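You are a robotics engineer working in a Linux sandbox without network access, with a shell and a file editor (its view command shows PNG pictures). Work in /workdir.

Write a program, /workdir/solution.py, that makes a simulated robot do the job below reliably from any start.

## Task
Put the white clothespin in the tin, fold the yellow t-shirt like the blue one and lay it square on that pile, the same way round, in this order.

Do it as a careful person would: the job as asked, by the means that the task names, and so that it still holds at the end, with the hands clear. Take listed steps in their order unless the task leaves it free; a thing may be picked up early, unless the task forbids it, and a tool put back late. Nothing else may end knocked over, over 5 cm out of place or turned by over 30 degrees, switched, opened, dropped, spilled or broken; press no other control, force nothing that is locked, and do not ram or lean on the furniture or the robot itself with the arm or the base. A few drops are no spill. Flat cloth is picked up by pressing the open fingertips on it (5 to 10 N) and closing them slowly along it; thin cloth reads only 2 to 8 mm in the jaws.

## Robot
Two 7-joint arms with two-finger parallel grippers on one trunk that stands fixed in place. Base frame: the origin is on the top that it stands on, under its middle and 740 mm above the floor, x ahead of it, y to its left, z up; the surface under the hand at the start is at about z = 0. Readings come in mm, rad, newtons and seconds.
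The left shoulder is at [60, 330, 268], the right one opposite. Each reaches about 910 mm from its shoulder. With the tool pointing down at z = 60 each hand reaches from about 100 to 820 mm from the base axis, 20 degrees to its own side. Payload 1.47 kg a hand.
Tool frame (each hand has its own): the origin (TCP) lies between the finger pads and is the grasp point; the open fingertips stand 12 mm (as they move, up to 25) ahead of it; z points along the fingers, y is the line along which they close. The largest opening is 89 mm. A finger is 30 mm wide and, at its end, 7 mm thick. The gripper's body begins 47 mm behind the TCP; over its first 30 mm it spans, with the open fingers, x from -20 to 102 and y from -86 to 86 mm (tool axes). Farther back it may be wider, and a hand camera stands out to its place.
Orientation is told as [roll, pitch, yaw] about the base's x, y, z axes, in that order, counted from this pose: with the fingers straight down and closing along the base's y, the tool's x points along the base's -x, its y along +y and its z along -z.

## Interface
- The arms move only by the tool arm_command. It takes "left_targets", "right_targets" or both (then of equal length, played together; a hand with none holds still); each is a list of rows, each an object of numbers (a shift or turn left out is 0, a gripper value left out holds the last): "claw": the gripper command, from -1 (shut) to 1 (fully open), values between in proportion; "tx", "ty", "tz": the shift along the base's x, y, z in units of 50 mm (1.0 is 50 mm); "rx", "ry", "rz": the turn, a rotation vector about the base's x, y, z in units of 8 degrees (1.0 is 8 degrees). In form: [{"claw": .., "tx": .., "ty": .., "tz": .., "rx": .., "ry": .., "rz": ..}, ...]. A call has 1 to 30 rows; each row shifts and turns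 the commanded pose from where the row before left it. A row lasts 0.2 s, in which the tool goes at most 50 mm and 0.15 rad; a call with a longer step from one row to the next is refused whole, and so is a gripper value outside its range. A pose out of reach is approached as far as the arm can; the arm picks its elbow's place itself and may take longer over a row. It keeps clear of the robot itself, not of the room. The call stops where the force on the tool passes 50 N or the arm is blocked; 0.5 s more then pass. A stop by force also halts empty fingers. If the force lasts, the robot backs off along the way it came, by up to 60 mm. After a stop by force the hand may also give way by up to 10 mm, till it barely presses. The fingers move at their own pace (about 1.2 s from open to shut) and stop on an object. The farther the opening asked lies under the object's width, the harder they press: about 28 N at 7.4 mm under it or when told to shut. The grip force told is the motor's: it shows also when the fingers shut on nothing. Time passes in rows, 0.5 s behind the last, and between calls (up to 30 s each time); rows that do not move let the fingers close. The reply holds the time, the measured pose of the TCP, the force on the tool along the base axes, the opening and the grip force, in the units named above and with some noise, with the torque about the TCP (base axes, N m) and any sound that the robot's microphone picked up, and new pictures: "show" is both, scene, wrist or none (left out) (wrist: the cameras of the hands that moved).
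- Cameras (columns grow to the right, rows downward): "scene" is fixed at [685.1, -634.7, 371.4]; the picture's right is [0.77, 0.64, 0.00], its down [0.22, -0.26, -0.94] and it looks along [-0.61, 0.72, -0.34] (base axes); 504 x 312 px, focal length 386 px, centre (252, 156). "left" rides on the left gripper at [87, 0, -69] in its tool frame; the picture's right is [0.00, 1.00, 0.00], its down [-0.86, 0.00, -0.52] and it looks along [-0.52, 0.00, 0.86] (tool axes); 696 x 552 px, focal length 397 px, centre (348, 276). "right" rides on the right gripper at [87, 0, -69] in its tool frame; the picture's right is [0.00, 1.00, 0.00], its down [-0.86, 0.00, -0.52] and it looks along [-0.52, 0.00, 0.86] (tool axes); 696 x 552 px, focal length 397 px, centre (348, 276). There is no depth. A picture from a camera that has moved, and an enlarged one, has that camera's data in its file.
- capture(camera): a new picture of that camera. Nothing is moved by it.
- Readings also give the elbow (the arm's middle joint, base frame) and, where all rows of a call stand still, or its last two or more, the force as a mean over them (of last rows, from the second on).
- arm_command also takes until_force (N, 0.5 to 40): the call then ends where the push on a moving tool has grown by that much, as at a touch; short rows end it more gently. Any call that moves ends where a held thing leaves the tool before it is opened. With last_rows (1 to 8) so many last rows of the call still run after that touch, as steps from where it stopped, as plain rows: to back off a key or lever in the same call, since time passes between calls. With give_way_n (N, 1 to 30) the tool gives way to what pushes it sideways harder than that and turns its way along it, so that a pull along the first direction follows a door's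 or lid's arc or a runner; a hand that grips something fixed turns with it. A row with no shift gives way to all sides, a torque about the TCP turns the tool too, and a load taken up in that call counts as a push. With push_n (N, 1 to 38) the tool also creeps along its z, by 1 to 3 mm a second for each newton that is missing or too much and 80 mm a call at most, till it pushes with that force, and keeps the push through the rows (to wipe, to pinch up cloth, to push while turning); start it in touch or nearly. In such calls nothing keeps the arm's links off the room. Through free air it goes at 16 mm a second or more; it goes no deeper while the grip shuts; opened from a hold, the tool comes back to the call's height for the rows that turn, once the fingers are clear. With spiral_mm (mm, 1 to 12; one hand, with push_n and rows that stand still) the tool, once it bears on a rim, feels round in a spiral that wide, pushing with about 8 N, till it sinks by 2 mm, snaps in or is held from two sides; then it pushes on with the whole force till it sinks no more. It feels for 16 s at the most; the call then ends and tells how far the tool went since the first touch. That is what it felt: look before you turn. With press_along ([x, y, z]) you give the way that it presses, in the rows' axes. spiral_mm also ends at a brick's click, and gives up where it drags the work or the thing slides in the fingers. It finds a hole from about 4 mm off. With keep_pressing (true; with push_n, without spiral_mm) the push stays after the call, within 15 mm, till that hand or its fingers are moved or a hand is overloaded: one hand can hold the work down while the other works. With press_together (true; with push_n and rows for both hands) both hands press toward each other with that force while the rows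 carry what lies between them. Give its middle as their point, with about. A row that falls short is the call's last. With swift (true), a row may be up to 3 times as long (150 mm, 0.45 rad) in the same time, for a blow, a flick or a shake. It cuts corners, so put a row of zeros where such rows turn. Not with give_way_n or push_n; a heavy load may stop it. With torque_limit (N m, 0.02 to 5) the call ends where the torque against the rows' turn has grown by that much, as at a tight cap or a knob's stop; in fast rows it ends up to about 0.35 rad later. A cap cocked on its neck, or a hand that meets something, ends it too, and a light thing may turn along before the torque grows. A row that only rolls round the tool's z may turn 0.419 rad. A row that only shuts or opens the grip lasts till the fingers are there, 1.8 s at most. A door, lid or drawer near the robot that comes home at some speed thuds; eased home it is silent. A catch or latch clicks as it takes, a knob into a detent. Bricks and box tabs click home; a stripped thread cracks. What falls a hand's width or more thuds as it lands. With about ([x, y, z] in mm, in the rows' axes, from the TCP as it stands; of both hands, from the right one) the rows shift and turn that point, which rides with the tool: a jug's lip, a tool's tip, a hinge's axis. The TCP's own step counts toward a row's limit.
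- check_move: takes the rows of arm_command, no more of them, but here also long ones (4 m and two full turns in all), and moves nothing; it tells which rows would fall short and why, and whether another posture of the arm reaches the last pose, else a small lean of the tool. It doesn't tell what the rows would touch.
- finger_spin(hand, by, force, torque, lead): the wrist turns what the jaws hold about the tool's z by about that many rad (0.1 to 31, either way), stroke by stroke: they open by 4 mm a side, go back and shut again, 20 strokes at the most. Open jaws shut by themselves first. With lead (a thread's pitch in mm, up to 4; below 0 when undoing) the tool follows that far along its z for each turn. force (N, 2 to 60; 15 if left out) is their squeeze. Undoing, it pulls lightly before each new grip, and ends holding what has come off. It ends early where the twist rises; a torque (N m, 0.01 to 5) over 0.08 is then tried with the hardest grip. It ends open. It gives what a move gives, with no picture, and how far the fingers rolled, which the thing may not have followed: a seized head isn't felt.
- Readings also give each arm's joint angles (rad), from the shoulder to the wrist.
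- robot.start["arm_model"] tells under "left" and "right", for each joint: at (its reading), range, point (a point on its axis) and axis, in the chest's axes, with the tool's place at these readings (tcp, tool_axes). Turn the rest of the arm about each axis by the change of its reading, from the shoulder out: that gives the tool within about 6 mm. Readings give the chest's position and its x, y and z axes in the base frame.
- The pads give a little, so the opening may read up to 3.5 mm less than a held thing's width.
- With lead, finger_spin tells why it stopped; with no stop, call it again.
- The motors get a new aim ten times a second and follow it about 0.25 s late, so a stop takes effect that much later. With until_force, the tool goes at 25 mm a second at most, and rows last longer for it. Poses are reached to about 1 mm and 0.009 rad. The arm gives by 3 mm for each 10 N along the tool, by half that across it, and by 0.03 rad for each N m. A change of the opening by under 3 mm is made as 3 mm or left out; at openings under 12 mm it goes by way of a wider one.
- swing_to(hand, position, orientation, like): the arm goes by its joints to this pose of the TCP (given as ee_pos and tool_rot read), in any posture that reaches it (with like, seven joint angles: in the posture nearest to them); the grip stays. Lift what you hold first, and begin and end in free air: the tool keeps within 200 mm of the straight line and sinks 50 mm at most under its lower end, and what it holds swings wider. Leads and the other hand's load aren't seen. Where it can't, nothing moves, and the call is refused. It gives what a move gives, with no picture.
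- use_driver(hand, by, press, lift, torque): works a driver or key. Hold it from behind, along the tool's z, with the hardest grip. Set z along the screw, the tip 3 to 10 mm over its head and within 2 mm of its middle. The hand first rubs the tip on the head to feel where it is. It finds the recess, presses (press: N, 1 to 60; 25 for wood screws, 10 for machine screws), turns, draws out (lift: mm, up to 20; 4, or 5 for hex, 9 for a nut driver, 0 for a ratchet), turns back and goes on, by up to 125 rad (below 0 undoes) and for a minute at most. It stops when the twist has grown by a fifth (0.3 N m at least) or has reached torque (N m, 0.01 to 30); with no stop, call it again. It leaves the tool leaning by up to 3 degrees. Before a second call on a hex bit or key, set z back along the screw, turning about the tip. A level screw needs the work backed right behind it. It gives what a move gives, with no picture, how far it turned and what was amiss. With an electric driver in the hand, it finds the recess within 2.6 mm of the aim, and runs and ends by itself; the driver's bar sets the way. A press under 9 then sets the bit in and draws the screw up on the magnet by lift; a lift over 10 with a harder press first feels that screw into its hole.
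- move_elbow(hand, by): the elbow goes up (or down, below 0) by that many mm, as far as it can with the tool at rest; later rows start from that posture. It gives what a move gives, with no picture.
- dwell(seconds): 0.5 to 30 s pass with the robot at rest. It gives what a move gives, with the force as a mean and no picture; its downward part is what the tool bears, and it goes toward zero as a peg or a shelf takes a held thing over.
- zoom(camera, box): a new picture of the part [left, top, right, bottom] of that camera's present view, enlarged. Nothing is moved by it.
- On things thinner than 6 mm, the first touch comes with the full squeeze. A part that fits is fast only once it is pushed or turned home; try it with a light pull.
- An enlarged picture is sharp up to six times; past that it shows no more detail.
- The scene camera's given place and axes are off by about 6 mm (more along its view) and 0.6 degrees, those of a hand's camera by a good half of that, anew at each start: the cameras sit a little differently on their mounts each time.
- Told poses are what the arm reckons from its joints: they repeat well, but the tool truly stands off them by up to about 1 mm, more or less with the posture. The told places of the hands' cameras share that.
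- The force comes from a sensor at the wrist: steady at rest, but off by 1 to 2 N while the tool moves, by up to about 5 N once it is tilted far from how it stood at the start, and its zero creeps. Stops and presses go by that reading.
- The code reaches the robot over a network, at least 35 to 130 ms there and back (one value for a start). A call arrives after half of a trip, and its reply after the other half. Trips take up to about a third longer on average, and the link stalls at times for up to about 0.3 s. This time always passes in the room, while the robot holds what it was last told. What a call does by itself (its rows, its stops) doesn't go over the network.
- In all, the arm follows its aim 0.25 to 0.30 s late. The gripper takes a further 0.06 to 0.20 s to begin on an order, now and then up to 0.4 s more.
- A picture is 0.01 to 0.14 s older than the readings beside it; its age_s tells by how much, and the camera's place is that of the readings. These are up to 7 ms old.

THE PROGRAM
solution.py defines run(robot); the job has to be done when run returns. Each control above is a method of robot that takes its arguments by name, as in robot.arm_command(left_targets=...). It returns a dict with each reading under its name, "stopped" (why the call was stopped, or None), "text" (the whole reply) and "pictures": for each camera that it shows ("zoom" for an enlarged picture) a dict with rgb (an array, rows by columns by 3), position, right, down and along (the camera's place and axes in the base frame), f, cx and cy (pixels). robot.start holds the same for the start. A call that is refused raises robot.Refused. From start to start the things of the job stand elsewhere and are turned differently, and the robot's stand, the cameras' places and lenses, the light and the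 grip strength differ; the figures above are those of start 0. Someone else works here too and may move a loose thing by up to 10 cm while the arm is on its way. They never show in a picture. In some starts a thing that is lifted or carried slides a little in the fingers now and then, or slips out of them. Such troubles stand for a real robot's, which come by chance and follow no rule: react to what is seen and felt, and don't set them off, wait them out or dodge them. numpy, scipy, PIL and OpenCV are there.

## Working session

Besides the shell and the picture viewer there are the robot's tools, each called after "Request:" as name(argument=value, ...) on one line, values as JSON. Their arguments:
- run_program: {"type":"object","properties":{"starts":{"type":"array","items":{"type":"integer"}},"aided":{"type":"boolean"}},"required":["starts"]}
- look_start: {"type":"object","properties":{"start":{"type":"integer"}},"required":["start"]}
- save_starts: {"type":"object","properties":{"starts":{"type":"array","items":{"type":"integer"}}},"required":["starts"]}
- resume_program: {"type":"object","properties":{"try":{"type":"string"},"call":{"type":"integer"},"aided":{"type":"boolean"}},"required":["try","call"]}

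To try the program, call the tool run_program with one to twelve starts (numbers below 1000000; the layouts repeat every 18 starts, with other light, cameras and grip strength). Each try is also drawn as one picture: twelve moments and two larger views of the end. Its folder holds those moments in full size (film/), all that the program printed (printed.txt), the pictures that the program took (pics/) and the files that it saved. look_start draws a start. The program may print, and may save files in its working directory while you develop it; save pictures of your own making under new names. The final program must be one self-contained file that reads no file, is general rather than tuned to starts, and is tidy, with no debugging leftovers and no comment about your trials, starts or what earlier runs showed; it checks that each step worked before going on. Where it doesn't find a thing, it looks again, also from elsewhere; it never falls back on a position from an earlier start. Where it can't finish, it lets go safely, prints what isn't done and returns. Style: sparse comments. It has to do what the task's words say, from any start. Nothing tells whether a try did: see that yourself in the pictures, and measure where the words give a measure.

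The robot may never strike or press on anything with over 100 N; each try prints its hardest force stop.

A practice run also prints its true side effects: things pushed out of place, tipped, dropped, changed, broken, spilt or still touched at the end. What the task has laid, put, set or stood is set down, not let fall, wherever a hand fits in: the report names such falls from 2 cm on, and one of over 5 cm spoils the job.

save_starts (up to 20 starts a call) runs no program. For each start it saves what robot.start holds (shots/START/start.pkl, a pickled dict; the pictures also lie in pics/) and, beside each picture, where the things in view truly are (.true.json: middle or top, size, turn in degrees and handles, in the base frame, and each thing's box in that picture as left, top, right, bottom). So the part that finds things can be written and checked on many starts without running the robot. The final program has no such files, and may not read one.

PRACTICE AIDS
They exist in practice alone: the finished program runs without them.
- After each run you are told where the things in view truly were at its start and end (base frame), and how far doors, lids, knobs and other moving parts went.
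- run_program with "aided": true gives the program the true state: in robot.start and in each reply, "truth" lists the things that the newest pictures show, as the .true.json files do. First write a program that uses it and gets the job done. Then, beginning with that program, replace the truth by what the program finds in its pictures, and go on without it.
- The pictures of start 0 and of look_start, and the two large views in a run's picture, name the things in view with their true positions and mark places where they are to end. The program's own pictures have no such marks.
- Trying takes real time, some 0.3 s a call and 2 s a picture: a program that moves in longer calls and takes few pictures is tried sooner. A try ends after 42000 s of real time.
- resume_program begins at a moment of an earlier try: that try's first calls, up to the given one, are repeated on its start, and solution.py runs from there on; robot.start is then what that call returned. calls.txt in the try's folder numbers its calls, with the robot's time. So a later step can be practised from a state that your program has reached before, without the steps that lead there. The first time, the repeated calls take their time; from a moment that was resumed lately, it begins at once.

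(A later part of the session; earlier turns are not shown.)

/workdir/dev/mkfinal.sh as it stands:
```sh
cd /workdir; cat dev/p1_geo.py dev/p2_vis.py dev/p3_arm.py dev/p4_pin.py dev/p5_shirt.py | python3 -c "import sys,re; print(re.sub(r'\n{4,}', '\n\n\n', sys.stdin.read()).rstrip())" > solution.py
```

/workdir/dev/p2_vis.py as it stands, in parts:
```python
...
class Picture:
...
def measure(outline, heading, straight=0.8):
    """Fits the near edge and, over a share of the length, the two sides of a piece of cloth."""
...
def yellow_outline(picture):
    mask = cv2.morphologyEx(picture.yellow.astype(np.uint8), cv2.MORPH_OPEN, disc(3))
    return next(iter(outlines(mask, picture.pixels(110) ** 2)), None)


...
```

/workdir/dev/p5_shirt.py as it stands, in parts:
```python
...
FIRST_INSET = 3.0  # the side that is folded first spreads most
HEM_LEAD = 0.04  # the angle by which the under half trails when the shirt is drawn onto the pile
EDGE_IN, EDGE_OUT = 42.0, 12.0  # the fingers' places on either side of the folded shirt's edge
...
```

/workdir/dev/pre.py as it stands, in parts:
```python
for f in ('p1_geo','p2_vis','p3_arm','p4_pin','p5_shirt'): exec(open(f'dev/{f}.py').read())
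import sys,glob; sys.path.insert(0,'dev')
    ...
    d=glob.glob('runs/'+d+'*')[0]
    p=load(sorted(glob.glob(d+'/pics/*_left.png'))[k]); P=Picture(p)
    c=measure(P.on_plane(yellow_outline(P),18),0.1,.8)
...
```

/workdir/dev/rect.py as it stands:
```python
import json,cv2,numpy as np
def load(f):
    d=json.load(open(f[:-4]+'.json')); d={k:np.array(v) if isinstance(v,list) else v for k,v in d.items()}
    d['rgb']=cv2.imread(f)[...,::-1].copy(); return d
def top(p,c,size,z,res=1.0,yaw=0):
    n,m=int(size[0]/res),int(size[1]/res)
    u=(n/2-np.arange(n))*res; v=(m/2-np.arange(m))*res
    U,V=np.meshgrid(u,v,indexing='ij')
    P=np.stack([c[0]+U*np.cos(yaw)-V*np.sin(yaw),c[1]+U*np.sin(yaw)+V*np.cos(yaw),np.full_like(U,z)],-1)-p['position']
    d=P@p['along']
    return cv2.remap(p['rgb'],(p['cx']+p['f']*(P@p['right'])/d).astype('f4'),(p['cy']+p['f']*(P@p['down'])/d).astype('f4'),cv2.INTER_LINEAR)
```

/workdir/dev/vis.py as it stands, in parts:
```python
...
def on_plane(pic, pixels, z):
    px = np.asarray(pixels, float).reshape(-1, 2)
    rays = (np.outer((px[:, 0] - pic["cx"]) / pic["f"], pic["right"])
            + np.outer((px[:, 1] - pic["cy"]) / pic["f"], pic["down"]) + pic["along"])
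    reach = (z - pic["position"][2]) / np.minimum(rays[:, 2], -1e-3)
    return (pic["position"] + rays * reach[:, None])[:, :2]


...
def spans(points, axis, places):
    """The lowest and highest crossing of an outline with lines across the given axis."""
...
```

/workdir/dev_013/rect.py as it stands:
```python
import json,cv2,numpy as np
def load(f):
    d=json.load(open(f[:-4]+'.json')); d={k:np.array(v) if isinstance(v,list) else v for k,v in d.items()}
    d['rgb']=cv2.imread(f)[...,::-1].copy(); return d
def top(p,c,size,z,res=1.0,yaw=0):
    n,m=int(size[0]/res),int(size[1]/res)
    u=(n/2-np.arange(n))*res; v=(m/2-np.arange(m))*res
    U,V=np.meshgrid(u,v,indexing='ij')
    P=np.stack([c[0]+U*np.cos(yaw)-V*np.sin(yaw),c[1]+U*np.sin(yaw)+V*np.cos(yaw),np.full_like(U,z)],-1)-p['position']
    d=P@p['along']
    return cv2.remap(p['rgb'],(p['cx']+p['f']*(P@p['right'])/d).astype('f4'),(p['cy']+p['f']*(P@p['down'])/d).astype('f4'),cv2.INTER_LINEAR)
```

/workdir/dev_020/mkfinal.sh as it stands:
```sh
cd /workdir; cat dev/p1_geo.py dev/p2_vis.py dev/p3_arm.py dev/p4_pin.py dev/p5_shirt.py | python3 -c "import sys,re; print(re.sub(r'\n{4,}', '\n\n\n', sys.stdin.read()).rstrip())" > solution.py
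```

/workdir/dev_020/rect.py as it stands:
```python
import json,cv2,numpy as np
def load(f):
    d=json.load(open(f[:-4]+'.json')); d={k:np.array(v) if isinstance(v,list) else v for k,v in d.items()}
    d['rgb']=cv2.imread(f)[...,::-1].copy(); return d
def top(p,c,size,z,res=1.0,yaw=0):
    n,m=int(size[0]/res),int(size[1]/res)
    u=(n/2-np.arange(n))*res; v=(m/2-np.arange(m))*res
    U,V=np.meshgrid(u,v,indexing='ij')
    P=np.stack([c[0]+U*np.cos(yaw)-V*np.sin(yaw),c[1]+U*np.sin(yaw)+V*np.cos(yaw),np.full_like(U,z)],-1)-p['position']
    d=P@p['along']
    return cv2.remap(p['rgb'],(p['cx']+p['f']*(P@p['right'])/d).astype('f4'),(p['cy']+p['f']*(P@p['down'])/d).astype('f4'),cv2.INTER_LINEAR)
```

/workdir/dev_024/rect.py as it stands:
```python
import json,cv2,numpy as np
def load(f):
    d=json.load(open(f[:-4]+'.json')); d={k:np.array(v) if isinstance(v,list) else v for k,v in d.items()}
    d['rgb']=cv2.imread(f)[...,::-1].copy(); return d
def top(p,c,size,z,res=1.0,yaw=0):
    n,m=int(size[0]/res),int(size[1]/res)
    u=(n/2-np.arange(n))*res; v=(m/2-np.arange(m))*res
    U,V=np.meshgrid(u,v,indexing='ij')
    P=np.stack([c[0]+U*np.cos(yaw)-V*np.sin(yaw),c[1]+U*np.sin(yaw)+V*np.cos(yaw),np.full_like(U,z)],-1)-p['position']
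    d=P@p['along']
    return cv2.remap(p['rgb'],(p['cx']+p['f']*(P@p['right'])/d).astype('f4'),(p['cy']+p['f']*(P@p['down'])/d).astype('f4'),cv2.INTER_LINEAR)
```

```bash
cd /workdir && cat > dev/t30.py <<'EOF'
for f in ('p1_geo','p2_vis','p3_arm','p4_pin','p5_shirt'): exec(open(f'dev/{f}.py').read())
import sys,glob; sys.path.insert(0,'dev')
from rect import load
rows=[]
for d in sys.argv[1:]:
    fs=sorted(glob.glob(d+'/pics/*_left.png'))
    try:
        P=[Picture(load(f)) for f in fs[-6:]]
        pile=[p for p in map(find_pile,P[:-1]) if p][-1]
        fin=measure(P[-1].on_plane(yellow_outline(P[-1]),60),pile.frame.heading,.8)
        pk=measure(P[-2].on_plane(yellow_outline(P[-2]),18),0.12,.8)
    except Exception as e:
        print(d,'skip'); continue
    def out(c):
        # how far the outline leaves the box of its median sides, and the step where the under half ends
        us=np.arange(20,c.length-22,2.0); s=spans(c.outline,0,us)
        l=s[:,1]-c.width/2; r=-s[:,0]-c.width/2
        step=lambda e: max(e[i]-e[i+1:i+7].min() for i in range(len(e)//2,len(e)-1))
        return l.max(),r.max(),step(l),step(r)
    r=(*out(pk),*out(fin),math.degrees(pile.frame.heading-pk.frame.heading))
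    rows.append(r)
    print('%-13s L%-2d packet out L%3.0f R%3.0f step L%3.0f R%3.0f | final out L%3.0f R%3.0f step L%3.0f R%3.0f | pile turn %5.1f'%(d[5:],int(d.split('start')[1])%18,*r))
A=np.array(rows); print(A.mean(0).round(1)); print(A.std(0).round(1)); print(np.corrcoef(A.T)[[4,5,6,7]].round(2))
EOF
python3 dev/t30.py runs/038* runs/040*; python3 dev/pre.py -2 $(ls runs | grep ^040)
```

```text
038_start360  L0  packet out L  6 R  7 step L  7 R  4 | final out L  6 R  1 step L  4 R  1 | pile turn -10.7
038_start361  L1  packet out L  8 R  6 step L  8 R  2 | final out L  7 R  5 step L  6 R  2 | pile turn -18.9
038_start362  L2  packet out L 10 R 16 step L 11 R 18 | final out L  5 R 11 step L 13 R 19 | pile turn   3.2
038_start363  L3  packet out L  7 R 11 step L  9 R  7 | final out L  4 R  9 step L  5 R  2 | pile turn  -5.6
038_start367  L7  packet out L 91 R 89 step L 32 R 33 | final out L 15 R 62 step L  3 R 38 | pile turn   8.0
038_start370  L10 packet out L  6 R  6 step L  3 R  1 | final out L  8 R  5 step L  9 R  9 | pile turn   9.3
038_start372  L12 packet out L  8 R 11 step L  1 R  4 | final out L 10 R  7 step L 16 R  2 | pile turn  -0.7
038_start375  L15 packet out L  3 R  4 step L  9 R  3 | final out L  3 R  3 step L  3 R  2 | pile turn -15.7
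038_start376  L16 packet out L 10 R  4 step L 19 R  1 | final out L 12 R  4 step L  9 R  2 | pile turn -10.3
038_start377  L17 packet out L  9 R  4 step L 14 R  5 | final out L  5 R  4 step L  2 R  2 | pile turn -12.6
038_start388  L10 packet out L  8 R 13 step L 15 R  8 | final out L 10 R  8 step L  7 R  2 | pile turn   7.0
038_start393  L15 packet out L  6 R  7 step L 21 R  6 | final out L  6 R  3 step L 14 R  3 | pile turn -18.9
040_start396  L0  packet out L  7 R  6 step L  4 R  1 | final out L  6 R  2 step L  6 R  1 | pile turn  -8.4
040_start397  L1  packet out L  7 R  5 step L  2 R  3 | final out L  6 R  3 step L  2 R  3 | pile turn -23.0
040_start398  L2  packet out L  5 R  7 step L  9 R  4 | final out L  5 R  6 step L  3 R  4 | pile turn  -1.3
040_start399  L3  packet out L  9 R  4 step L 18 R  2 | final out L  3 R  3 step L  2 R  1 | pile turn -10.3
040_start400  L4  packet out L 10 R  7 step L 16 R  1 | final out L  6 R  4 step L  8 R  1 | pile turn  -2.6
040_start401  L5  packet out L  9 R  7 step L 15 R  6 | final out L  4 R  7 step L  5 R  5 | pile turn -17.1
040_start402  L6  packet out L 13 R  6 step L  5 R  1 | final out L 16 R  9 step L 22 R  7 | pile turn  -7.7
040_start403  L7  packet out L  7 R  4 step L  9 R  3 | final out L  4 R  1 step L  4 R  3 | pile turn   8.2
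040_start406  L10 packet out L  7 R  9 step L 27 R 18 | final out L 10 R  3 step L 21 R  6 | pile turn   7.4
040_start408  L12 packet out L  8 R  5 step L 15 R  3 | final out L 10 R  6 step L 17 R  2 | pile turn  -2.6
040_start411  L15 packet out L 11 R  7 step L 13 R  3 | final out L 10 R  7 step L 11 R  2 | pile turn -14.0
040_start413  L17 packet out L  7 R  7 step L  5 R  5 | final out L  9 R  5 step L  3 R  2 | pile turn -11.6
[11.3 10.6 11.9  5.9  7.5  7.4  8.   5.2 -6.2]
[16.8 16.6  7.6  7.1  3.4 11.7  5.9  7.9  9.5]
[[ 0.49  0.43  0.24  0.29  1.    0.47  0.53  0.38  0.27]
 [ 0.98  0.99  0.52  0.81  0.47  1.   -0.12  0.91  0.35]
 [-0.14 -0.14  0.1   0.06  0.53 -0.12  1.   -0.01  0.26]
 [ 0.88  0.91  0.48  0.88  0.38  0.91 -0.01  1.    0.44]]
```

View /workdir/out/b.png

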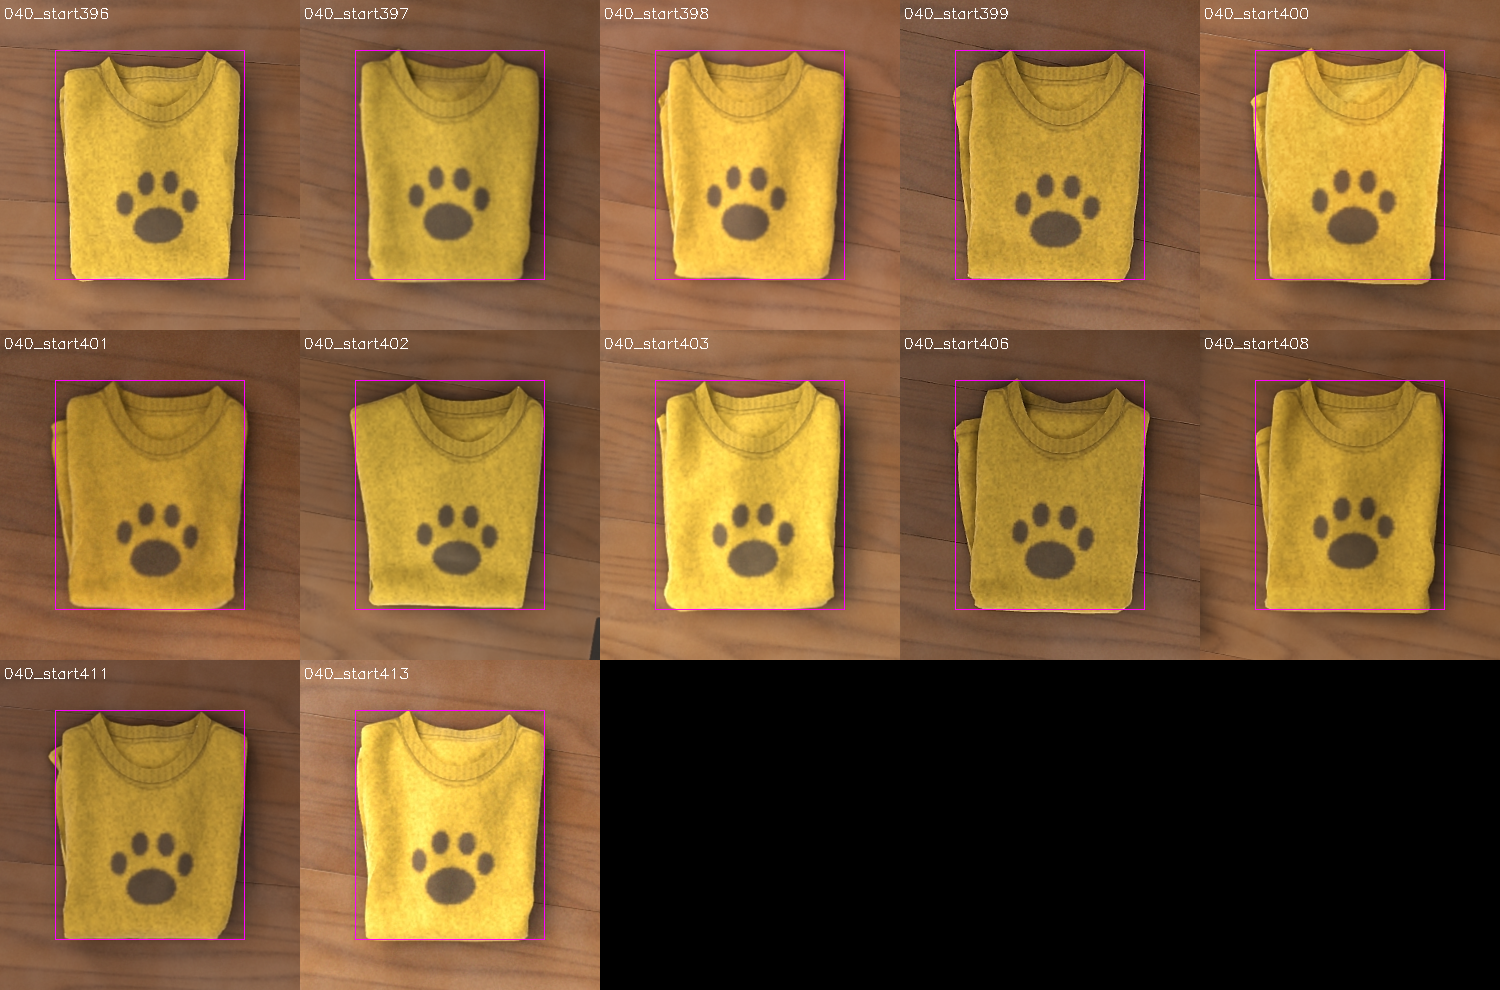

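```bash
cd /workdir && sed -i 's/^HEM_LEAD = 0.04 /HEM_LEAD = 0.015 /' dev/p5_shirt.py && sh dev/mkfinal.sh && diff solution.py dev/solution_040.py; cp solution.py dev/solution_041.py; python3 -m py_compile solution.py && echo ok
```

```text
757c757
< HEM_LEAD = 0.015  # the angle by which the under half trails when the shirt is drawn onto the pile
---
> HEM_LEAD = 0.04  # the angle by which the under half trails when the shirt is drawn onto the pile
ok
```

Request:
run_program(starts=[404,405,407,409,410,412,416,418,420,424,426,429], aided=false)

```text
start 404: the program ran to its end; ended at 199 s after 123 calls; force stops 0; side effects: none; picture: runs/041_start404/film.png
truly, at the start (base frame, mm): white clothespin middle [93.0, -205.0, 8.0], turned -176.0 degrees; yellow t-shirt middle [414.0, 74.0, 2.0], its own corners (two of the hem, then the upper outer ends) [[166.0, 215.0, 2.0], [202.0, -116.0, 2.0], [555.0, -164.0, 3.0], [500.0, 337.0, 3.0]], the middle of its top edge [616.0, 96.0, 2.0], 100% lying open; folded blue t-shirt middle [472.0, 470.0, 31.0], turned -94.0 degrees; folded green t-shirt middle [470.0, 469.0, 10.0], turned -97.0 degrees; pink clothespin middle [214.0, 488.0, 12.0], turned -69.0 degrees; red tin middle [192.0, 470.0, 18.0], turned -72.0 degrees; drinking disc middle [375.0, -343.0, 11.0], turned -90.0 degrees; spout cup middle [235.0, -278.0, 14.0], turned -90.0 degrees
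truly, at the end (base frame, mm): white clothespin middle [184.0, 466.0, 12.0], turned -71.0 degrees; tin top [192.0, 470.0, 4.0], turned -72.0 degrees; yellow t-shirt middle [458.0, 469.0, 54.0], its own corners (two of the hem, then the upper outer ends) [[540.0, 498.0, 49.0], [549.0, 426.0, 43.0], [499.0, 465.0, 59.0], [512.0, 528.0, 51.0]], the middle of its top edge [573.0, 462.0, 43.0], 28% lying open; drinking disc middle [375.0, -343.0, 11.0], turned -90.0 degrees; folded blue t-shirt middle [472.0, 470.0, 31.0], turned -94.0 degrees; pump motor middle [225.0, -415.0, 11.0], turned -90.0 degrees; pump cover middle [220.0, -352.0, 15.0], turned -90.0 degrees; folded green t-shirt middle [470.0, 469.0, 10.0], turned -97.0 degrees; fountain bowl middle [310.0, -550.0, 30.0], turned -90.0 degrees; spout cup middle [235.0, -278.0, 14.0], turned -90.0 degrees; pink clothespin middle [214.0, 488.0, 12.0], turned -69.0 degrees; red tin middle [192.0, 470.0, 18.0], turned -72.0 degrees

start 405: the program ran to its end; ended at 213 s after 113 calls; force stops 0; side effects: none; picture: runs/041_start405/film.png
truly, at the start (base frame, mm): white clothespin middle [333.0, -267.0, 8.0], turned -17.0 degrees; yellow t-shirt middle [416.0, -39.0, 2.0], its own corners (two of the hem, then the upper outer ends) [[166.0, 98.0, 2.0], [206.0, -233.0, 2.0], [561.0, -276.0, 3.0], [499.0, 225.0, 3.0]], the middle of its top edge [617.0, -15.0, 2.0], 100% lying open; folded blue t-shirt middle [522.0, 342.0, 31.0], turned -75.0 degrees; pink clothespin middle [341.0, 335.0, 12.0], turned -81.0 degrees; red tin middle [316.0, 323.0, 18.0], turned -84.0 degrees; folded green t-shirt middle [520.0, 352.0, 10.0], turned -78.0 degrees; spout cup middle [235.0, -378.0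, 14.0], turned -90.0 degrees; drinking disc middle [375.0, -443.0, 11.0], turned -90.0 degrees; pump cover middle [220.0, -452.0, 15.0], turned -90.0 degrees
truly, at the end (base frame, mm): white clothespin middle [308.0, 320.0, 12.0], turned -85.0 degrees; tin top [316.0, 323.0, 4.0], turned -84.0 degrees; yellow t-shirt middle [512.0, 339.0, 53.0], its own corners (two of the hem, then the upper outer ends) [[595.0, 390.0, 48.0], [611.0, 329.0, 47.0], [554.0, 328.0, 49.0], [529.0, 408.0, 61.0]], the middle of its top edge [620.0, 365.0, 43.0], 28% lying open; pink clothespin middle [341.0, 335.0, 12.0], turned -81.0 degrees; drinking disc middle [375.0, -443.0, 11.0], turned -90.0 degrees; red tin middle [316.0, 323.0, 18.0], turned -84.0 degrees; spout cup middle [235.0, -378.0, 14.0], turned -90.0 degrees; pump cover middle [220.0, -452.0, 15.0], turned -90.0 degrees; folded blue t-shirt middle [522.0, 342.0, 31.0], turned -75.0 degrees; pump motor middle [225.0, -515.0, 11.0], turned -90.0 degrees; folded green t-shirt middle [520.0, 352.0, 10.0], turned -78.0 degrees; fountain bowl middle [310.0, -650.0, 30.0], turned -90.0 degrees

start 407: the program ran to its end; ended at 225 s after 115 calls; force stops 0; side effects: none; picture: runs/041_start407/film.png
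truly, at the start (base frame, mm): white clothespin middle [354.0, -18.0, 8.0], turned -9.0 degrees; tin top [117.0, 554.0, 4.0], turned -95.0 degrees; yellow t-shirt middle [416.0, 261.0, 2.0], its own corners (two of the hem, then the upper outer ends) [[166.0, 398.0, 2.0], [207.0, 67.0, 2.0], [561.0, 24.0, 3.0], [499.0, 525.0, 3.0]], the middle of its top edge [617.0, 285.0, 2.0], 100% lying open; drinking disc middle [375.0, -143.0, 11.0], turned -90.0 degrees; folded blue t-shirt middle [505.0, 664.0, 31.0], turned -94.0 degrees; spout cup middle [235.0, -78.0, 14.0], turned -90.0 degrees; folded green t-shirt middle [503.0, 663.0, 10.0], turned -97.0 degrees; pump cover middle [220.0, -152.0, 15.0], turned -90.0 degrees; red tin middle [117.0, 554.0, 18.0], turned -95.0 degrees; pump motor middle [225.0, -215.0, 11.0], turned -90.0 degrees
truly, at the end (base frame, mm): white clothespin middle [108.0, 554.0, 12.0], turned 84.0 degrees; tin top [117.0, 554.0, 4.0], turned -95.0 degrees; yellow t-shirt middle [490.0, 664.0, 55.0], its own corners (two of the hem, then the upper outer ends) [[587.0, 679.0, 49.0], [588.0, 629.0, 46.0], [524.0, 622.0, 64.0], [538.0, 682.0, 51.0]], the middle of its top edge [599.0, 657.0, 43.0], 26% lying open; fountain bowl middle [310.0, -350.0, 30.0], turned -90.0 degrees; filter holder middle [375.0, -560.0, 11.0], turned -65.0 degrees; foam sleeve middle [225.0, -563.0, 13.0], turned -90.0 degrees; pump motor middle [225.0, -215.0, 11.0], turned -90.0 degrees; drinking disc middle [375.0, -143.0, 11.0], turned -90.0 degrees; pink clothespin middle [143.0, 562.0, 12.0], turned -92.0 degrees; pump cover middle [220.0, -152.0, 15.0], turned -90.0 degrees; charcoal cartridge middle [225.0, -642.0, 8.0], turned -90.0 degrees; red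 tin middle [117.0, 554.0, 18.0], turned -95.0 degrees; folded blue t-shirt middle [505.0, 664.0, 31.0], turned -94.0 degrees; folded green t-shirt middle [503.0, 663.0, 10.0], turned -97.0 degrees

start 409: the program ran to its end; ended at 200 s after 115 calls; force stops 0; side effects: none; picture: runs/041_start409/film.png
truly, at the start (base frame, mm): white clothespin middle [127.0, -146.0, 8.0], turned -7.0 degrees; yellow t-shirt middle [416.0, 61.0, 2.0], its own corners (two of the hem, then the upper outer ends) [[166.0, 198.0, 2.0], [206.0, -133.0, 2.0], [561.0, -176.0, 3.0], [500.0, 325.0, 3.0]], the middle of its top edge [618.0, 85.0, 2.0], 100% lying open; pink clothespin middle [248.0, 322.0, 12.0], turned -83.0 degrees; red tin middle [223.0, 310.0, 18.0], turned -86.0 degrees; drinking disc middle [375.0, -343.0, 11.0], turned -90.0 degrees; spout cup middle [235.0, -278.0, 14.0], turned -90.0 degrees; folded blue t-shirt middle [499.0, 461.0, 31.0], turned -79.0 degrees; folded green t-shirt middle [498.0, 470.0, 10.0], turned -82.0 degrees; pump cover middle [220.0, -352.0, 15.0], turned -90.0 degrees
truly, at the end (base frame, mm): white clothespin middle [213.0, 310.0, 12.0], turned 94.0 degrees; tin top [223.0, 310.0, 4.0], turned -86.0 degrees; yellow t-shirt middle [485.0, 459.0, 55.0], its own corners (two of the hem, then the upper outer ends) [[579.0, 518.0, 47.0], [583.0, 466.0, 49.0], [513.0, 530.0, 53.0], [515.0, 462.0, 54.0]], the middle of its top edge [595.0, 478.0, 45.0], 25% lying open; drinking disc middle [375.0, -343.0, 11.0], turned -90.0 degrees; folded blue t-shirt middle [499.0, 461.0, 31.0], turned -79.0 degrees; pink clothespin middle [248.0, 322.0, 12.0], turned -83.0 degrees; pump motor middle [225.0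, -415.0, 11.0], turned -90.0 degrees; pump cover middle [220.0, -352.0, 15.0], turned -90.0 degrees; fountain bowl middle [310.0, -550.0, 30.0], turned -90.0 degrees; spout cup middle [235.0, -278.0, 14.0], turned -90.0 degrees; red tin middle [223.0, 310.0, 18.0], turned -86.0 degrees; folded green t-shirt middle [498.0, 470.0, 10.0], turned -82.0 degrees; fountain leaflet middle [603.0, -600.0, 133.0], turned -90.0 degrees

start 410: the program ran to its end; ended at 208 s after 124 calls; force stops 0; side effects: none; picture: runs/041_start410/film.png
truly, at the start (base frame, mm): white clothespin middle [65.0, -178.0, 8.0], turned -2.0 degrees; tin top [244.0, 398.0, 4.0], turned -117.0 degrees; yellow t-shirt middle [366.0, 11.0, 2.0], its own corners (two of the hem, then the upper outer ends) [[116.0, 148.0, 2.0], [156.0, -183.0, 2.0], [511.0, -226.0, 3.0], [449.0, 275.0, 3.0]], the middle of its top edge [567.0, 35.0, 2.0], 100% lying open; folded blue t-shirt middle [488.0, 399.0, 31.0], turned -93.0 degrees; folded green t-shirt middle [487.0, 399.0, 10.0], turned -95.0 degrees; pink clothespin middle [272.0, 395.0, 12.0], turned -114.0 degrees; red tin middle [244.0, 398.0, 18.0], turned -117.0 degrees; spout cup middle [185.0, -328.0, 14.0], turned -90.0 degrees
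truly, at the end (base frame, mm): white clothespin middle [237.0, 405.0, 12.0], turned 64.0 degrees; tin top [244.0, 398.0, 4.0], turned -117.0 degrees; yellow t-shirt middle [477.0, 399.0, 54.0], its own corners (two of the hem, then the upper outer ends) [[579.0, 423.0, 55.0], [578.0, 376.0, 49.0], [520.0, 367.0, 64.0], [510.0, 411.0, 57.0]], the middle of its top edge [585.0, 402.0, 52.0], 26% lying open; drinking disc middle [325.0, -393.0, 11.0], turned -90.0 degrees; pink clothespin middle [272.0, 395.0, 12.0], turned -114.0 degrees; folded blue t-shirt middle [488.0, 399.0, 31.0], turned -93.0 degrees; red tin middle [244.0, 398.0, 18.0], turned -117.0 degrees; spout cup middle [185.0, -328.0, 14.0], turned -90.0 degrees; pump cover middle [170.0, -402.0, 15.0], turned -90.0 degrees; pump motor middle [175.0, -465.0, 11.0], turned -90.0 degrees; fountain bowl middle [260.0, -600.0, 30.0], turned -90.0 degrees; fountain leaflet middle [553.0, -650.0, 133.0], turned -90.0 degrees

start 412: the program ran to its end; ended at 195 s after 118 calls; force stops 0; side effects: none; picture: runs/041_start412/film.png
truly, at the start (base frame, mm): white clothespin middle [73.0, -89.0, 8.0], turned 149.0 degrees; yellow t-shirt middle [416.0, 61.0, 2.0], its own corners (two of the hem, then the upper outer ends) [[166.0, 198.0, 2.0], [206.0, -133.0, 2.0], [561.0, -176.0, 3.0], [500.0, 325.0, 3.0]], the middle of its top edge [618.0, 85.0, 2.0], 100% lying open; folded blue t-shirt middle [464.0, 468.0, 31.0], turned -91.0 degrees; folded green t-shirt middle [463.0, 470.0, 10.0], turned -94.0 degrees; pink clothespin middle [230.0, 391.0, 12.0], turned -73.0 degrees; red tin middle [207.0, 375.0, 18.0], turned -76.0 degrees; spout cup middle [235.0, -278.0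, 14.0], turned -90.0 degrees; drinking disc middle [375.0, -343.0, 11.0], turned -90.0 degrees
truly, at the end (base frame, mm): white clothespin middle [199.0, 371.0, 12.0], turned -77.0 degrees; tin top [207.0, 375.0, 4.0], turned -76.0 degrees; yellow t-shirt middle [452.0, 469.0, 54.0], its own corners (two of the hem, then the upper outer ends) [[549.0, 505.0, 49.0], [545.0, 457.0, 53.0], [505.0, 459.0, 60.0], [490.0, 453.0, 58.0]], the middle of its top edge [563.0, 475.0, 43.0], 26% lying open; folded blue t-shirt middle [464.0, 468.0, 31.0], turned -91.0 degrees; drinking disc middle [375.0, -343.0, 11.0], turned -90.0 degrees; pink clothespin middle [230.0, 391.0, 12.0], turned -73.0 degrees; pump motor middle [225.0, -415.0, 11.0], turned -90.0 degrees; pump cover middle [220.0, -352.0, 15.0], turned -90.0 degrees; folded green t-shirt middle [463.0, 470.0, 10.0], turned -94.0 degrees; fountain bowl middle [310.0, -550.0, 30.0], turned -90.0 degrees; red tin middle [207.0, 375.0, 18.0], turned -76.0 degrees; spout cup middle [235.0, -278.0, 14.0], turned -90.0 degrees

start 416: the program ran to its end; ended at 203 s after 111 calls; force stops 0; side effects: none; picture: runs/041_start416/film.png
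truly, at the start (base frame, mm): white clothespin middle [119.0, 121.0, 8.0], turned -5.0 degrees; tin top [117.0, 619.0, 4.0], turned -117.0 degrees; yellow t-shirt middle [416.0, 261.0, 2.0], its own corners (two of the hem, then the upper outer ends) [[166.0, 398.0, 2.0], [207.0, 67.0, 2.0], [561.0, 24.0, 3.0], [500.0, 525.0, 3.0]], the middle of its top edge [618.0, 285.0, 2.0], 100% lying open; drinking disc middle [375.0, -143.0, 11.0], turned -90.0 degrees; spout cup middle [235.0, -78.0, 14.0], turned -90.0 degrees; folded blue t-shirt middle [455.0, 662.0, 31.0], turned -82.0 degrees; folded green t-shirt middle [455.0, 671.0, 10.0], turned -84.0 degrees; pump cover middle [220.0, -152.0, 15.0], turned -90.0 degrees; pump motor middle [225.0, -215.0, 11.0], turned -90.0 degrees; red tin middle [117.0, 619.0, 18.0], turned -117.0 degrees
truly, at the end (base frame, mm): white clothespin middle [108.0, 622.0, 12.0], turned -118.0 degrees; tin top [117.0, 619.0, 4.0], turned -117.0 degrees; yellow t-shirt middle [446.0, 664.0, 54.0], its own corners (two of the hem, then the upper outer ends) [[537.0, 694.0, 52.0], [539.0, 644.0, 51.0], [508.0, 672.0, 54.0], [490.0, 700.0, 51.0]], the middle of its top edge [549.0, 682.0, 43.0], 27% lying open; fountain bowl middle [310.0, -350.0, 30.0], turned -90.0 degrees; filter holder middle [375.0, -560.0, 11.0], turned -65.0 degrees; foam sleeve middle [225.0, -563.0, 13.0], turned -90.0 degrees; pump motor middle [225.0, -215.0, 11.0], turned -90.0 degrees; drinking disc middle [375.0, -143.0, 11.0], turned -90.0 degrees; folded blue t-shirt middle [455.0, 662.0, 31.0], turned -82.0 degrees; pump cover middle [220.0, -152.0, 15.0], turned -90.0 degrees; charcoal cartridge middle [225.0, -642.0, 8.0], turned -90.0 degrees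; folded green t-shirt middle [455.0, 671.0, 10.0], turned -84.0 degrees; pink clothespin middle [144.0, 616.0, 12.0], turned -114.0 degrees

start 418: the program ran to its end; ended at 203 s after 117 calls; force stops 0; side effects: none; picture: runs/041_start418/film.png
truly, at the start (base frame, mm): white clothespin middle [226.0, -291.0, 8.0], turned 0.0 degrees; tin top [223.0, 279.0, 4.0], turned -112.0 degrees; yellow t-shirt middle [416.0, -39.0, 2.0], its own corners (two of the hem, then the upper outer ends) [[166.0, 98.0, 2.0], [206.0, -233.0, 2.0], [561.0, -276.0, 3.0], [499.0, 225.0, 3.0]], the middle of its top edge [617.0, -15.0, 2.0], 100% lying open; spout cup middle [235.0, -378.0, 14.0], turned -90.0 degrees; drinking disc middle [375.0, -443.0, 11.0], turned -90.0 degrees; pink clothespin middle [250.0, 278.0, 12.0], turned -109.0 degrees; red tin middle [223.0, 279.0, 18.0], turned -112.0 degrees; folded blue t-shirt middle [480.0, 376.0, 31.0], turned -85.0 degrees; pump cover middle [220.0, -452.0, 15.0], turned -90.0 degrees; folded green t-shirt middle [480.0, 382.0, 10.0], turned -87.0 degrees; pump motor middle [225.0, -515.0, 11.0], turned -90.0 degrees
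truly, at the end (base frame, mm): white clothespin middle [215.0, 282.0, 12.0], turned 67.0 degrees; tin top [223.0, 279.0, 4.0], turned -112.0 degrees; yellow t-shirt middle [467.0, 374.0, 54.0], its own corners (two of the hem, then the upper outer ends) [[564.0, 410.0, 52.0], [564.0, 353.0, 48.0], [510.0, 336.0, 51.0], [507.0, 391.0, 64.0]], the middle of its top edge [575.0, 398.0, 46.0], 27% lying open; folded blue t-shirt middle [480.0, 376.0, 31.0], turned -85.0 degrees; drinking disc middle [375.0, -443.0, 11.0], turned -90.0 degrees; spout cup middle [235.0, -378.0, 14.0], turned -90.0 degrees; folded green t-shirt middle [480.0, 382.0, 10.0], turned -87.0 degrees; pump cover middle [220.0, -452.0, 15.0], turned -90.0 degrees; pink clothespin middle [250.0, 278.0, 12.0], turned -109.0 degrees; red tin middle [223.0, 279.0, 18.0], turned -112.0 degrees; pump motor middle [225.0, -515.0, 11.0], turned -90.0 degrees; fountain bowl middle [310.0, -650.0, 30.0], turned -90.0 degrees

start 420: the program ran to its end; ended at 222 s after 124 calls; force stops 0; side effects: none; picture: runs/041_start420/film.png
truly, at the start (base frame, mm): white clothespin middle [116.0, -228.0, 8.0], turned 18.0 degrees; yellow t-shirt middle [416.0, -39.0, 2.0], its own corners (two of the hem, then the upper outer ends) [[166.0, 98.0, 2.0], [206.0, -233.0, 2.0], [561.0, -276.0, 3.0], [499.0, 225.0, 3.0]], the middle of its top edge [617.0, -15.0, 2.0], 100% lying open; red tin middle [234.0, 327.0, 18.0], turned -57.0 degrees; folded blue t-shirt middle [474.0, 380.0, 31.0], turned -88.0 degrees; pink clothespin middle [250.0, 350.0, 12.0], turned -54.0 degrees; folded green t-shirt middle [473.0, 384.0, 10.0], turned -91.0 degrees; spout cup middle [235.0,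 -378.0, 14.0], turned -90.0 degrees
truly, at the end (base frame, mm): white clothespin middle [227.0, 323.0, 12.0], turned -57.0 degrees; tin top [234.0, 327.0, 4.0], turned -57.0 degrees; yellow t-shirt middle [463.0, 381.0, 54.0], its own corners (two of the hem, then the upper outer ends) [[558.0, 420.0, 49.0], [563.0, 368.0, 54.0], [495.0, 361.0, 56.0], [473.0, 425.0, 66.0]], the middle of its top edge [576.0, 377.0, 44.0], 25% lying open; folded blue t-shirt middle [474.0, 380.0, 31.0], turned -88.0 degrees; drinking disc middle [375.0, -443.0, 11.0], turned -90.0 degrees; spout cup middle [235.0, -378.0, 14.0], turned -90.0 degrees; pink clothespin middle [250.0, 350.0, 12.0], turned -54.0 degrees; folded green t-shirt middle [473.0, 384.0, 10.0], turned -91.0 degrees; pump cover middle [220.0, -452.0, 15.0], turned -90.0 degrees; red tin middle [234.0, 327.0, 18.0], turned -57.0 degrees; pump motor middle [225.0, -515.0, 11.0], turned -90.0 degrees; fountain bowl middle [310.0, -650.0, 30.0], turned -90.0 degrees

start 424: the program ran to its end; ended at 196 s after 108 calls; force stops 0; side effects: none; picture: runs/041_start424/film.png
truly, at the start (base frame, mm): white clothespin middle [348.0, 58.0, 8.0], turned -2.0 degrees; tin top [138.0, 601.0, 4.0], turned -125.0 degrees; yellow t-shirt middle [416.0, 261.0, 2.0], its own corners (two of the hem, then the upper outer ends) [[166.0, 398.0, 2.0], [207.0, 67.0, 2.0], [561.0, 24.0, 3.0], [499.0, 525.0, 3.0]], the middle of its top edge [617.0, 285.0, 2.0], 100% lying open; drinking disc middle [375.0, -143.0, 11.0], turned -90.0 degrees; spout cup middle [235.0, -78.0, 14.0], turned -90.0 degrees; folded blue t-shirt middle [486.0, 644.0, 31.0], turned -74.0 degrees; folded green t-shirt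 middle [485.0, 653.0, 10.0], turned -77.0 degrees; pump cover middle [220.0, -152.0, 15.0], turned -90.0 degrees; pink clothespin middle [165.0, 594.0, 12.0], turned -122.0 degrees; pump motor middle [225.0, -215.0, 11.0], turned -90.0 degrees; red tin middle [138.0, 601.0, 18.0], turned -125.0 degrees
truly, at the end (base frame, mm): white clothespin middle [131.0, 608.0, 12.0], turned 55.0 degrees; tin top [138.0, 601.0, 4.0], turned -125.0 degrees; yellow t-shirt middle [473.0, 656.0, 54.0], its own corners (two of the hem, then the upper outer ends) [[556.0, 709.0, 48.0], [577.0, 661.0, 46.0], [501.0, 702.0, 58.0], [514.0, 656.0, 53.0]], the middle of its top edge [578.0, 686.0, 43.0], 26% lying open; fountain bowl middle [310.0, -350.0, 30.0], turned -90.0 degrees; fountain leaflet middle [604.0, -400.0, 133.0], turned -90.0 degrees; filter holder middle [375.0, -560.0, 11.0], turned -65.0 degrees; foam sleeve middle [225.0, -563.0, 13.0], turned -90.0 degrees; pump motor middle [225.0, -215.0, 11.0], turned -90.0 degrees; drinking disc middle [375.0, -143.0, 11.0], turned -90.0 degrees; folded blue t-shirt middle [486.0, 645.0, 31.0], turned -74.0 degrees; pink clothespin middle [165.0, 594.0, 12.0], turned -122.0 degrees; pump cover middle [220.0, -152.0, 15.0], turned -90.0 degrees; charcoal cartridge middle [225.0, -642.0, 8.0], turned -90.0 degrees; red tin middle [138.0, 601.0, 18.0], turned -125.0 degrees

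start 426: the program ran to its end; ended at 216 s after 118 calls; force stops 0; side effects: none; picture: runs/041_start426/film.png
truly, at the start (base frame, mm): white clothespin middle [242.0, -372.0, 8.0], turned 173.0 degrees; yellow t-shirt middle [416.0, -89.0, 2.0], its own corners (two of the hem, then the upper outer ends) [[166.0, 48.0, 2.0], [207.0, -283.0, 2.0], [561.0, -326.0, 3.0], [499.0, 175.0, 3.0]], the middle of its top edge [617.0, -65.0, 2.0], 100% lying open; fountain bowl middle [310.0, -700.0, 30.0], turned -90.0 degrees; pump motor middle [225.0, -565.0, 11.0], turned -90.0 degrees; folded blue t-shirt middle [509.0, 299.0, 31.0], turned -82.0 degrees; foam sleeve middle [225.0, -913.0, 13.0], turned -90.0 degrees; pump cover middle [220.0, -502.0, 15.0], turned -90.0 degrees; red tin middle [278.0, 208.0, 18.0], turned -66.0 degrees; folded green t-shirt middle [509.0, 308.0, 10.0], turned -84.0 degrees; charcoal cartridge middle [225.0, -992.0, 8.0], turned -90.0 degrees; spout cup middle [235.0, -428.0, 14.0], turned -90.0 degrees; filter holder middle [375.0, -910.0, 11.0], turned -65.0 degrees; drinking disc middle [375.0, -493.0, 11.0], turned -90.0 degrees
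truly, at the end (base frame, mm): white clothespin middle [270.0, 204.0, 12.0], turned -66.0 degrees; tin top [278.0, 208.0, 4.0], turned -66.0 degrees; yellow t-shirt middle [499.0, 296.0, 53.0], its own corners (two of the hem, then the upper outer ends) [[586.0, 362.0, 43.0], [590.0, 286.0, 52.0], [548.0, 284.0, 50.0], [546.0, 324.0, 59.0]], the middle of its top edge [611.0, 313.0, 43.0], 29% lying open; spout cup middle [235.0, -428.0, 14.0], turned -90.0 degrees; drinking disc middle [375.0, -493.0, 11.0], turned -90.0 degrees; folded blue t-shirt middle [509.0, 299.0, 31.0], turned -82.0 degrees; pump cover middle [220.0, -502.0, 15.0], turned -90.0 degrees; pink clothespin middle [297.0, 228.0, 12.0], turned -63.0 degrees; red tin middle [278.0, 208.0, 18.0], turned -66.0 degrees; pump motor middle [225.0, -565.0, 11.0], turned -90.0 degrees; fountain bowl middle [310.0, -700.0, 30.0], turned -90.0 degrees

start 429: the program ran to its end; ended at 196 s after 108 calls; force stops 0; side effects: none; picture: runs/041_start429/film.png
truly, at the start (base frame, mm): white clothespin middle [235.0, -2.0, 8.0], turned -25.0 degrees; tin top [174.0, 594.0, 4.0], turned -95.0 degrees; yellow t-shirt middle [416.0, 261.0, 2.0], its own corners (two of the hem, then the upper outer ends) [[166.0, 398.0, 2.0], [207.0, 67.0, 2.0], [561.0, 24.0, 3.0], [500.0, 525.0, 3.0]], the middle of its top edge [618.0, 285.0, 2.0], 100% lying open; folded blue t-shirt middle [463.0, 655.0, 31.0], turned -99.0 degrees; spout cup middle [235.0, -78.0, 14.0], turned -90.0 degrees; drinking disc middle [375.0, -143.0, 11.0], turned -90.0 degrees; pink clothespin middle [201.0, 602.0, 12.0], turned -92.0 degrees; folded green t-shirt middle [461.0, 653.0, 10.0], turned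 -102.0 degrees; red tin middle [174.0, 594.0, 18.0], turned -95.0 degrees; pump cover middle [220.0, -152.0, 15.0], turned -90.0 degrees; pump motor middle [225.0, -215.0, 11.0], turned -90.0 degrees
truly, at the end (base frame, mm): white clothespin middle [166.0, 595.0, 12.0], turned 84.0 degrees; tin top [174.0, 594.0, 4.0], turned -95.0 degrees; yellow t-shirt middle [450.0, 657.0, 54.0], its own corners (two of the hem, then the upper outer ends) [[546.0, 687.0, 48.0], [542.0, 610.0, 46.0], [504.0, 645.0, 54.0], [491.0, 697.0, 51.0]], the middle of its top edge [563.0, 638.0, 43.0], 28% lying open; fountain bowl middle [310.0, -350.0, 30.0], turned -90.0 degrees; fountain leaflet middle [604.0, -400.0, 133.0], turned -90.0 degrees; filter holder middle [375.0, -560.0, 11.0], turned -65.0 degrees; foam sleeve middle [225.0, -563.0, 13.0], turned -90.0 degrees; pump motor middle [225.0, -215.0, 11.0], turned -90.0 degrees; pink clothespin middle [201.0, 601.0, 12.0], turned -91.0 degrees; drinking disc middle [375.0, -143.0, 11.0], turned -90.0 degrees; red tin middle [174.0, 594.0, 18.0], turned -95.0 degrees; pump cover middle [220.0, -152.0, 15.0], turned -90.0 degrees; charcoal cartridge middle [225.0, -642.0, 8.0], turned -90.0 degrees
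```

```bash
cd /workdir && cat runs/041*/printed.txt; python3 dev/t12.py runs/041*; python3 dev/t17.py runs/041* | head -14; python3 dev/t30.py runs/041* | head -14; python3 dev/pre.py -1 $(ls runs | grep ^041)
```

```text
runs/041_start404 edges: fold -9 right -18 collar +5 left +2 size 227x179 vs 214x173 turn -1.6 fill 0.85
runs/041_start405 edges: fold -7 right -10 collar +5 left +6 size 223x182 vs 212x171 turn -0.4 fill 0.87
runs/041_start407 edges: fold -7 right -7 collar +4 left -2 size 223x175 vs 216x175 turn -1.6 fill 0.89
runs/041_start409 edges: fold -4 right -2 collar +2 left -4 size 220x170 vs 214x173 turn -2.0 fill 0.90
runs/041_start410 edges: fold -8 right -11 collar +2 left +9 size 223x176 vs 214x173 turn -2.4 fill 0.83
runs/041_start412 edges: fold -7 right -5 collar +4 left +5 size 229x177 vs 218x176 turn -2.2 fill 0.86
runs/041_start416 edges: fold -11 right -14 collar +1 left +11 size 223x186 vs 215x174 turn -4.6 fill 0.84
runs/041_start418 edges: fold -7 right -9 collar +3 left +7 size 225x184 vs 215x174 turn -0.6 fill 0.86
runs/041_start420 edges: fold -3 right -2 collar +6 left -0 size 224x172 vs 215x175 turn -0.1 fill 0.89
runs/041_start424 edges: fold -3 right +13 collar +5 left +17 size 224x172 vs 216x175 turn 0.3 fill 0.88
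runs/041_start426 edges: fold -6 right -11 collar +8 left +16 size 232x191 vs 221x179 turn 1.9 fill 0.85
runs/041_start429 edges: fold -8 right -10 collar +5 left +12 size 234x193 vs 221x179 turn 1.4 fill 0.86
start409     L13 pile 173 strip 157 156 162 161 159 159  packet 165 173 181  final 165 169 174  max 176 vs 178
start420     L6  pile 175 strip 159 159 159 157 159 157  packet 162 176 187  final 167 172 179  max 181 vs 179
start407     L11 pile 175 strip 160 160 161 162 162 161  packet 162 172 179  final 165 175 183  max 184 vs 180
start424     L10 pile 175 strip 155 158 164 164 167 168  packet 167 175 184  final 165 174 182  max 184 vs 180
start412     L16 pile 176 strip 159 162 167 166 168 167  packet 169 175 181  final 169 178 188  max 191 vs 181
start405     L9  pile 171 strip 162 156 158 159 163 161  packet 164 175 186  final 169 183 191  max 192 vs 176
start418     L4  pile 174 strip 153 155 161 161 166 168  packet 164 172 180  final 169 185 194  max 195 vs 179
start404     L8  pile 173 strip 152 150 151 152 158 163  packet 163 176 180  final 174 182 187  max 197 vs 177
start410     L14 pile 173 strip 151 155 159 161 164 163  packet 162 173 183  final 163 179 195  max 198 vs 178
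start416     L2  pile 174 strip 155 160 164 163 166 165  packet 165 186 198  final 165 189 202  max 204 vs 179
start429     L15 pile 179 strip 163 163 165 166 167 165  packet 171 189 202  final 175 196 202  max 206 vs 184
start426     L12 pile 179 strip 168 167 166 169 171 168  packet 173 184 197  final 178 193 207  max 211 vs 184
[175. 158. 158. 161. 162. 164. 164. 166. 177. 186. 169. 181. 190. 193.
 180.] [ 2.3  4.8  4.3  4.2  4.3  3.9  3.6  3.5  5.6  7.7  4.5  8.   9.7 10.2
041_start404  L8  packet out L  6 R  4 step L 13 R  3 | final out L 10 R  6 step L  8 R  3 | pile turn -13.6
041_start405  L9  packet out L  8 R  6 step L  3 R  1 | final out L  6 R  4 step L  6 R  4 | pile turn   7.6
041_start407  L11 packet out L  3 R  7 step L 11 R 16 | final out L  4 R  5 step L  9 R  4 | pile turn -11.0
041_start409  L13 packet out L  7 R  4 step L 13 R  1 | final out L  5 R  1 step L  3 R  1 | pile turn   2.1
041_start410  L14 packet out L  6 R  8 step L  1 R  1 | final out L 12 R  8 step L 17 R  6 | pile turn  -8.7
041_start412  L16 packet out L  5 R  4 step L  1 R  1 | final out L 11 R  4 step L 10 R  1 | pile turn  -8.3
041_start416  L2  packet out L  9 R  7 step L  3 R  1 | final out L 11 R  7 step L 11 R  1 | pile turn  -3.8
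041_start418  L4  packet out L  5 R  5 step L  2 R  3 | final out L  8 R  3 step L 15 R  7 | pile turn  -2.2
041_start420  L6  packet out L  7 R 10 step L 21 R  1 | final out L  7 R  2 step L 12 R  2 | pile turn  -5.6
041_start424  L10 packet out L  8 R  4 step L  6 R  2 | final out L  7 R  4 step L  5 R  1 | pile turn   8.5
041_start426  L12 packet out L 10 R  7 step L  4 R  5 | final out L 13 R  7 step L 13 R  2 | pile turn  -2.1
041_start429  L15 packet out L  8 R  7 step L 22 R  6 | final out L  5 R  9 step L 15 R  4 | pile turn -20.3
[ 6.9  6.2  8.3  3.5  8.2  5.2 10.5  3.  -4.8]
[1.9 1.8 7.3 4.1 2.9 2.3 4.  2.  8.1]
```

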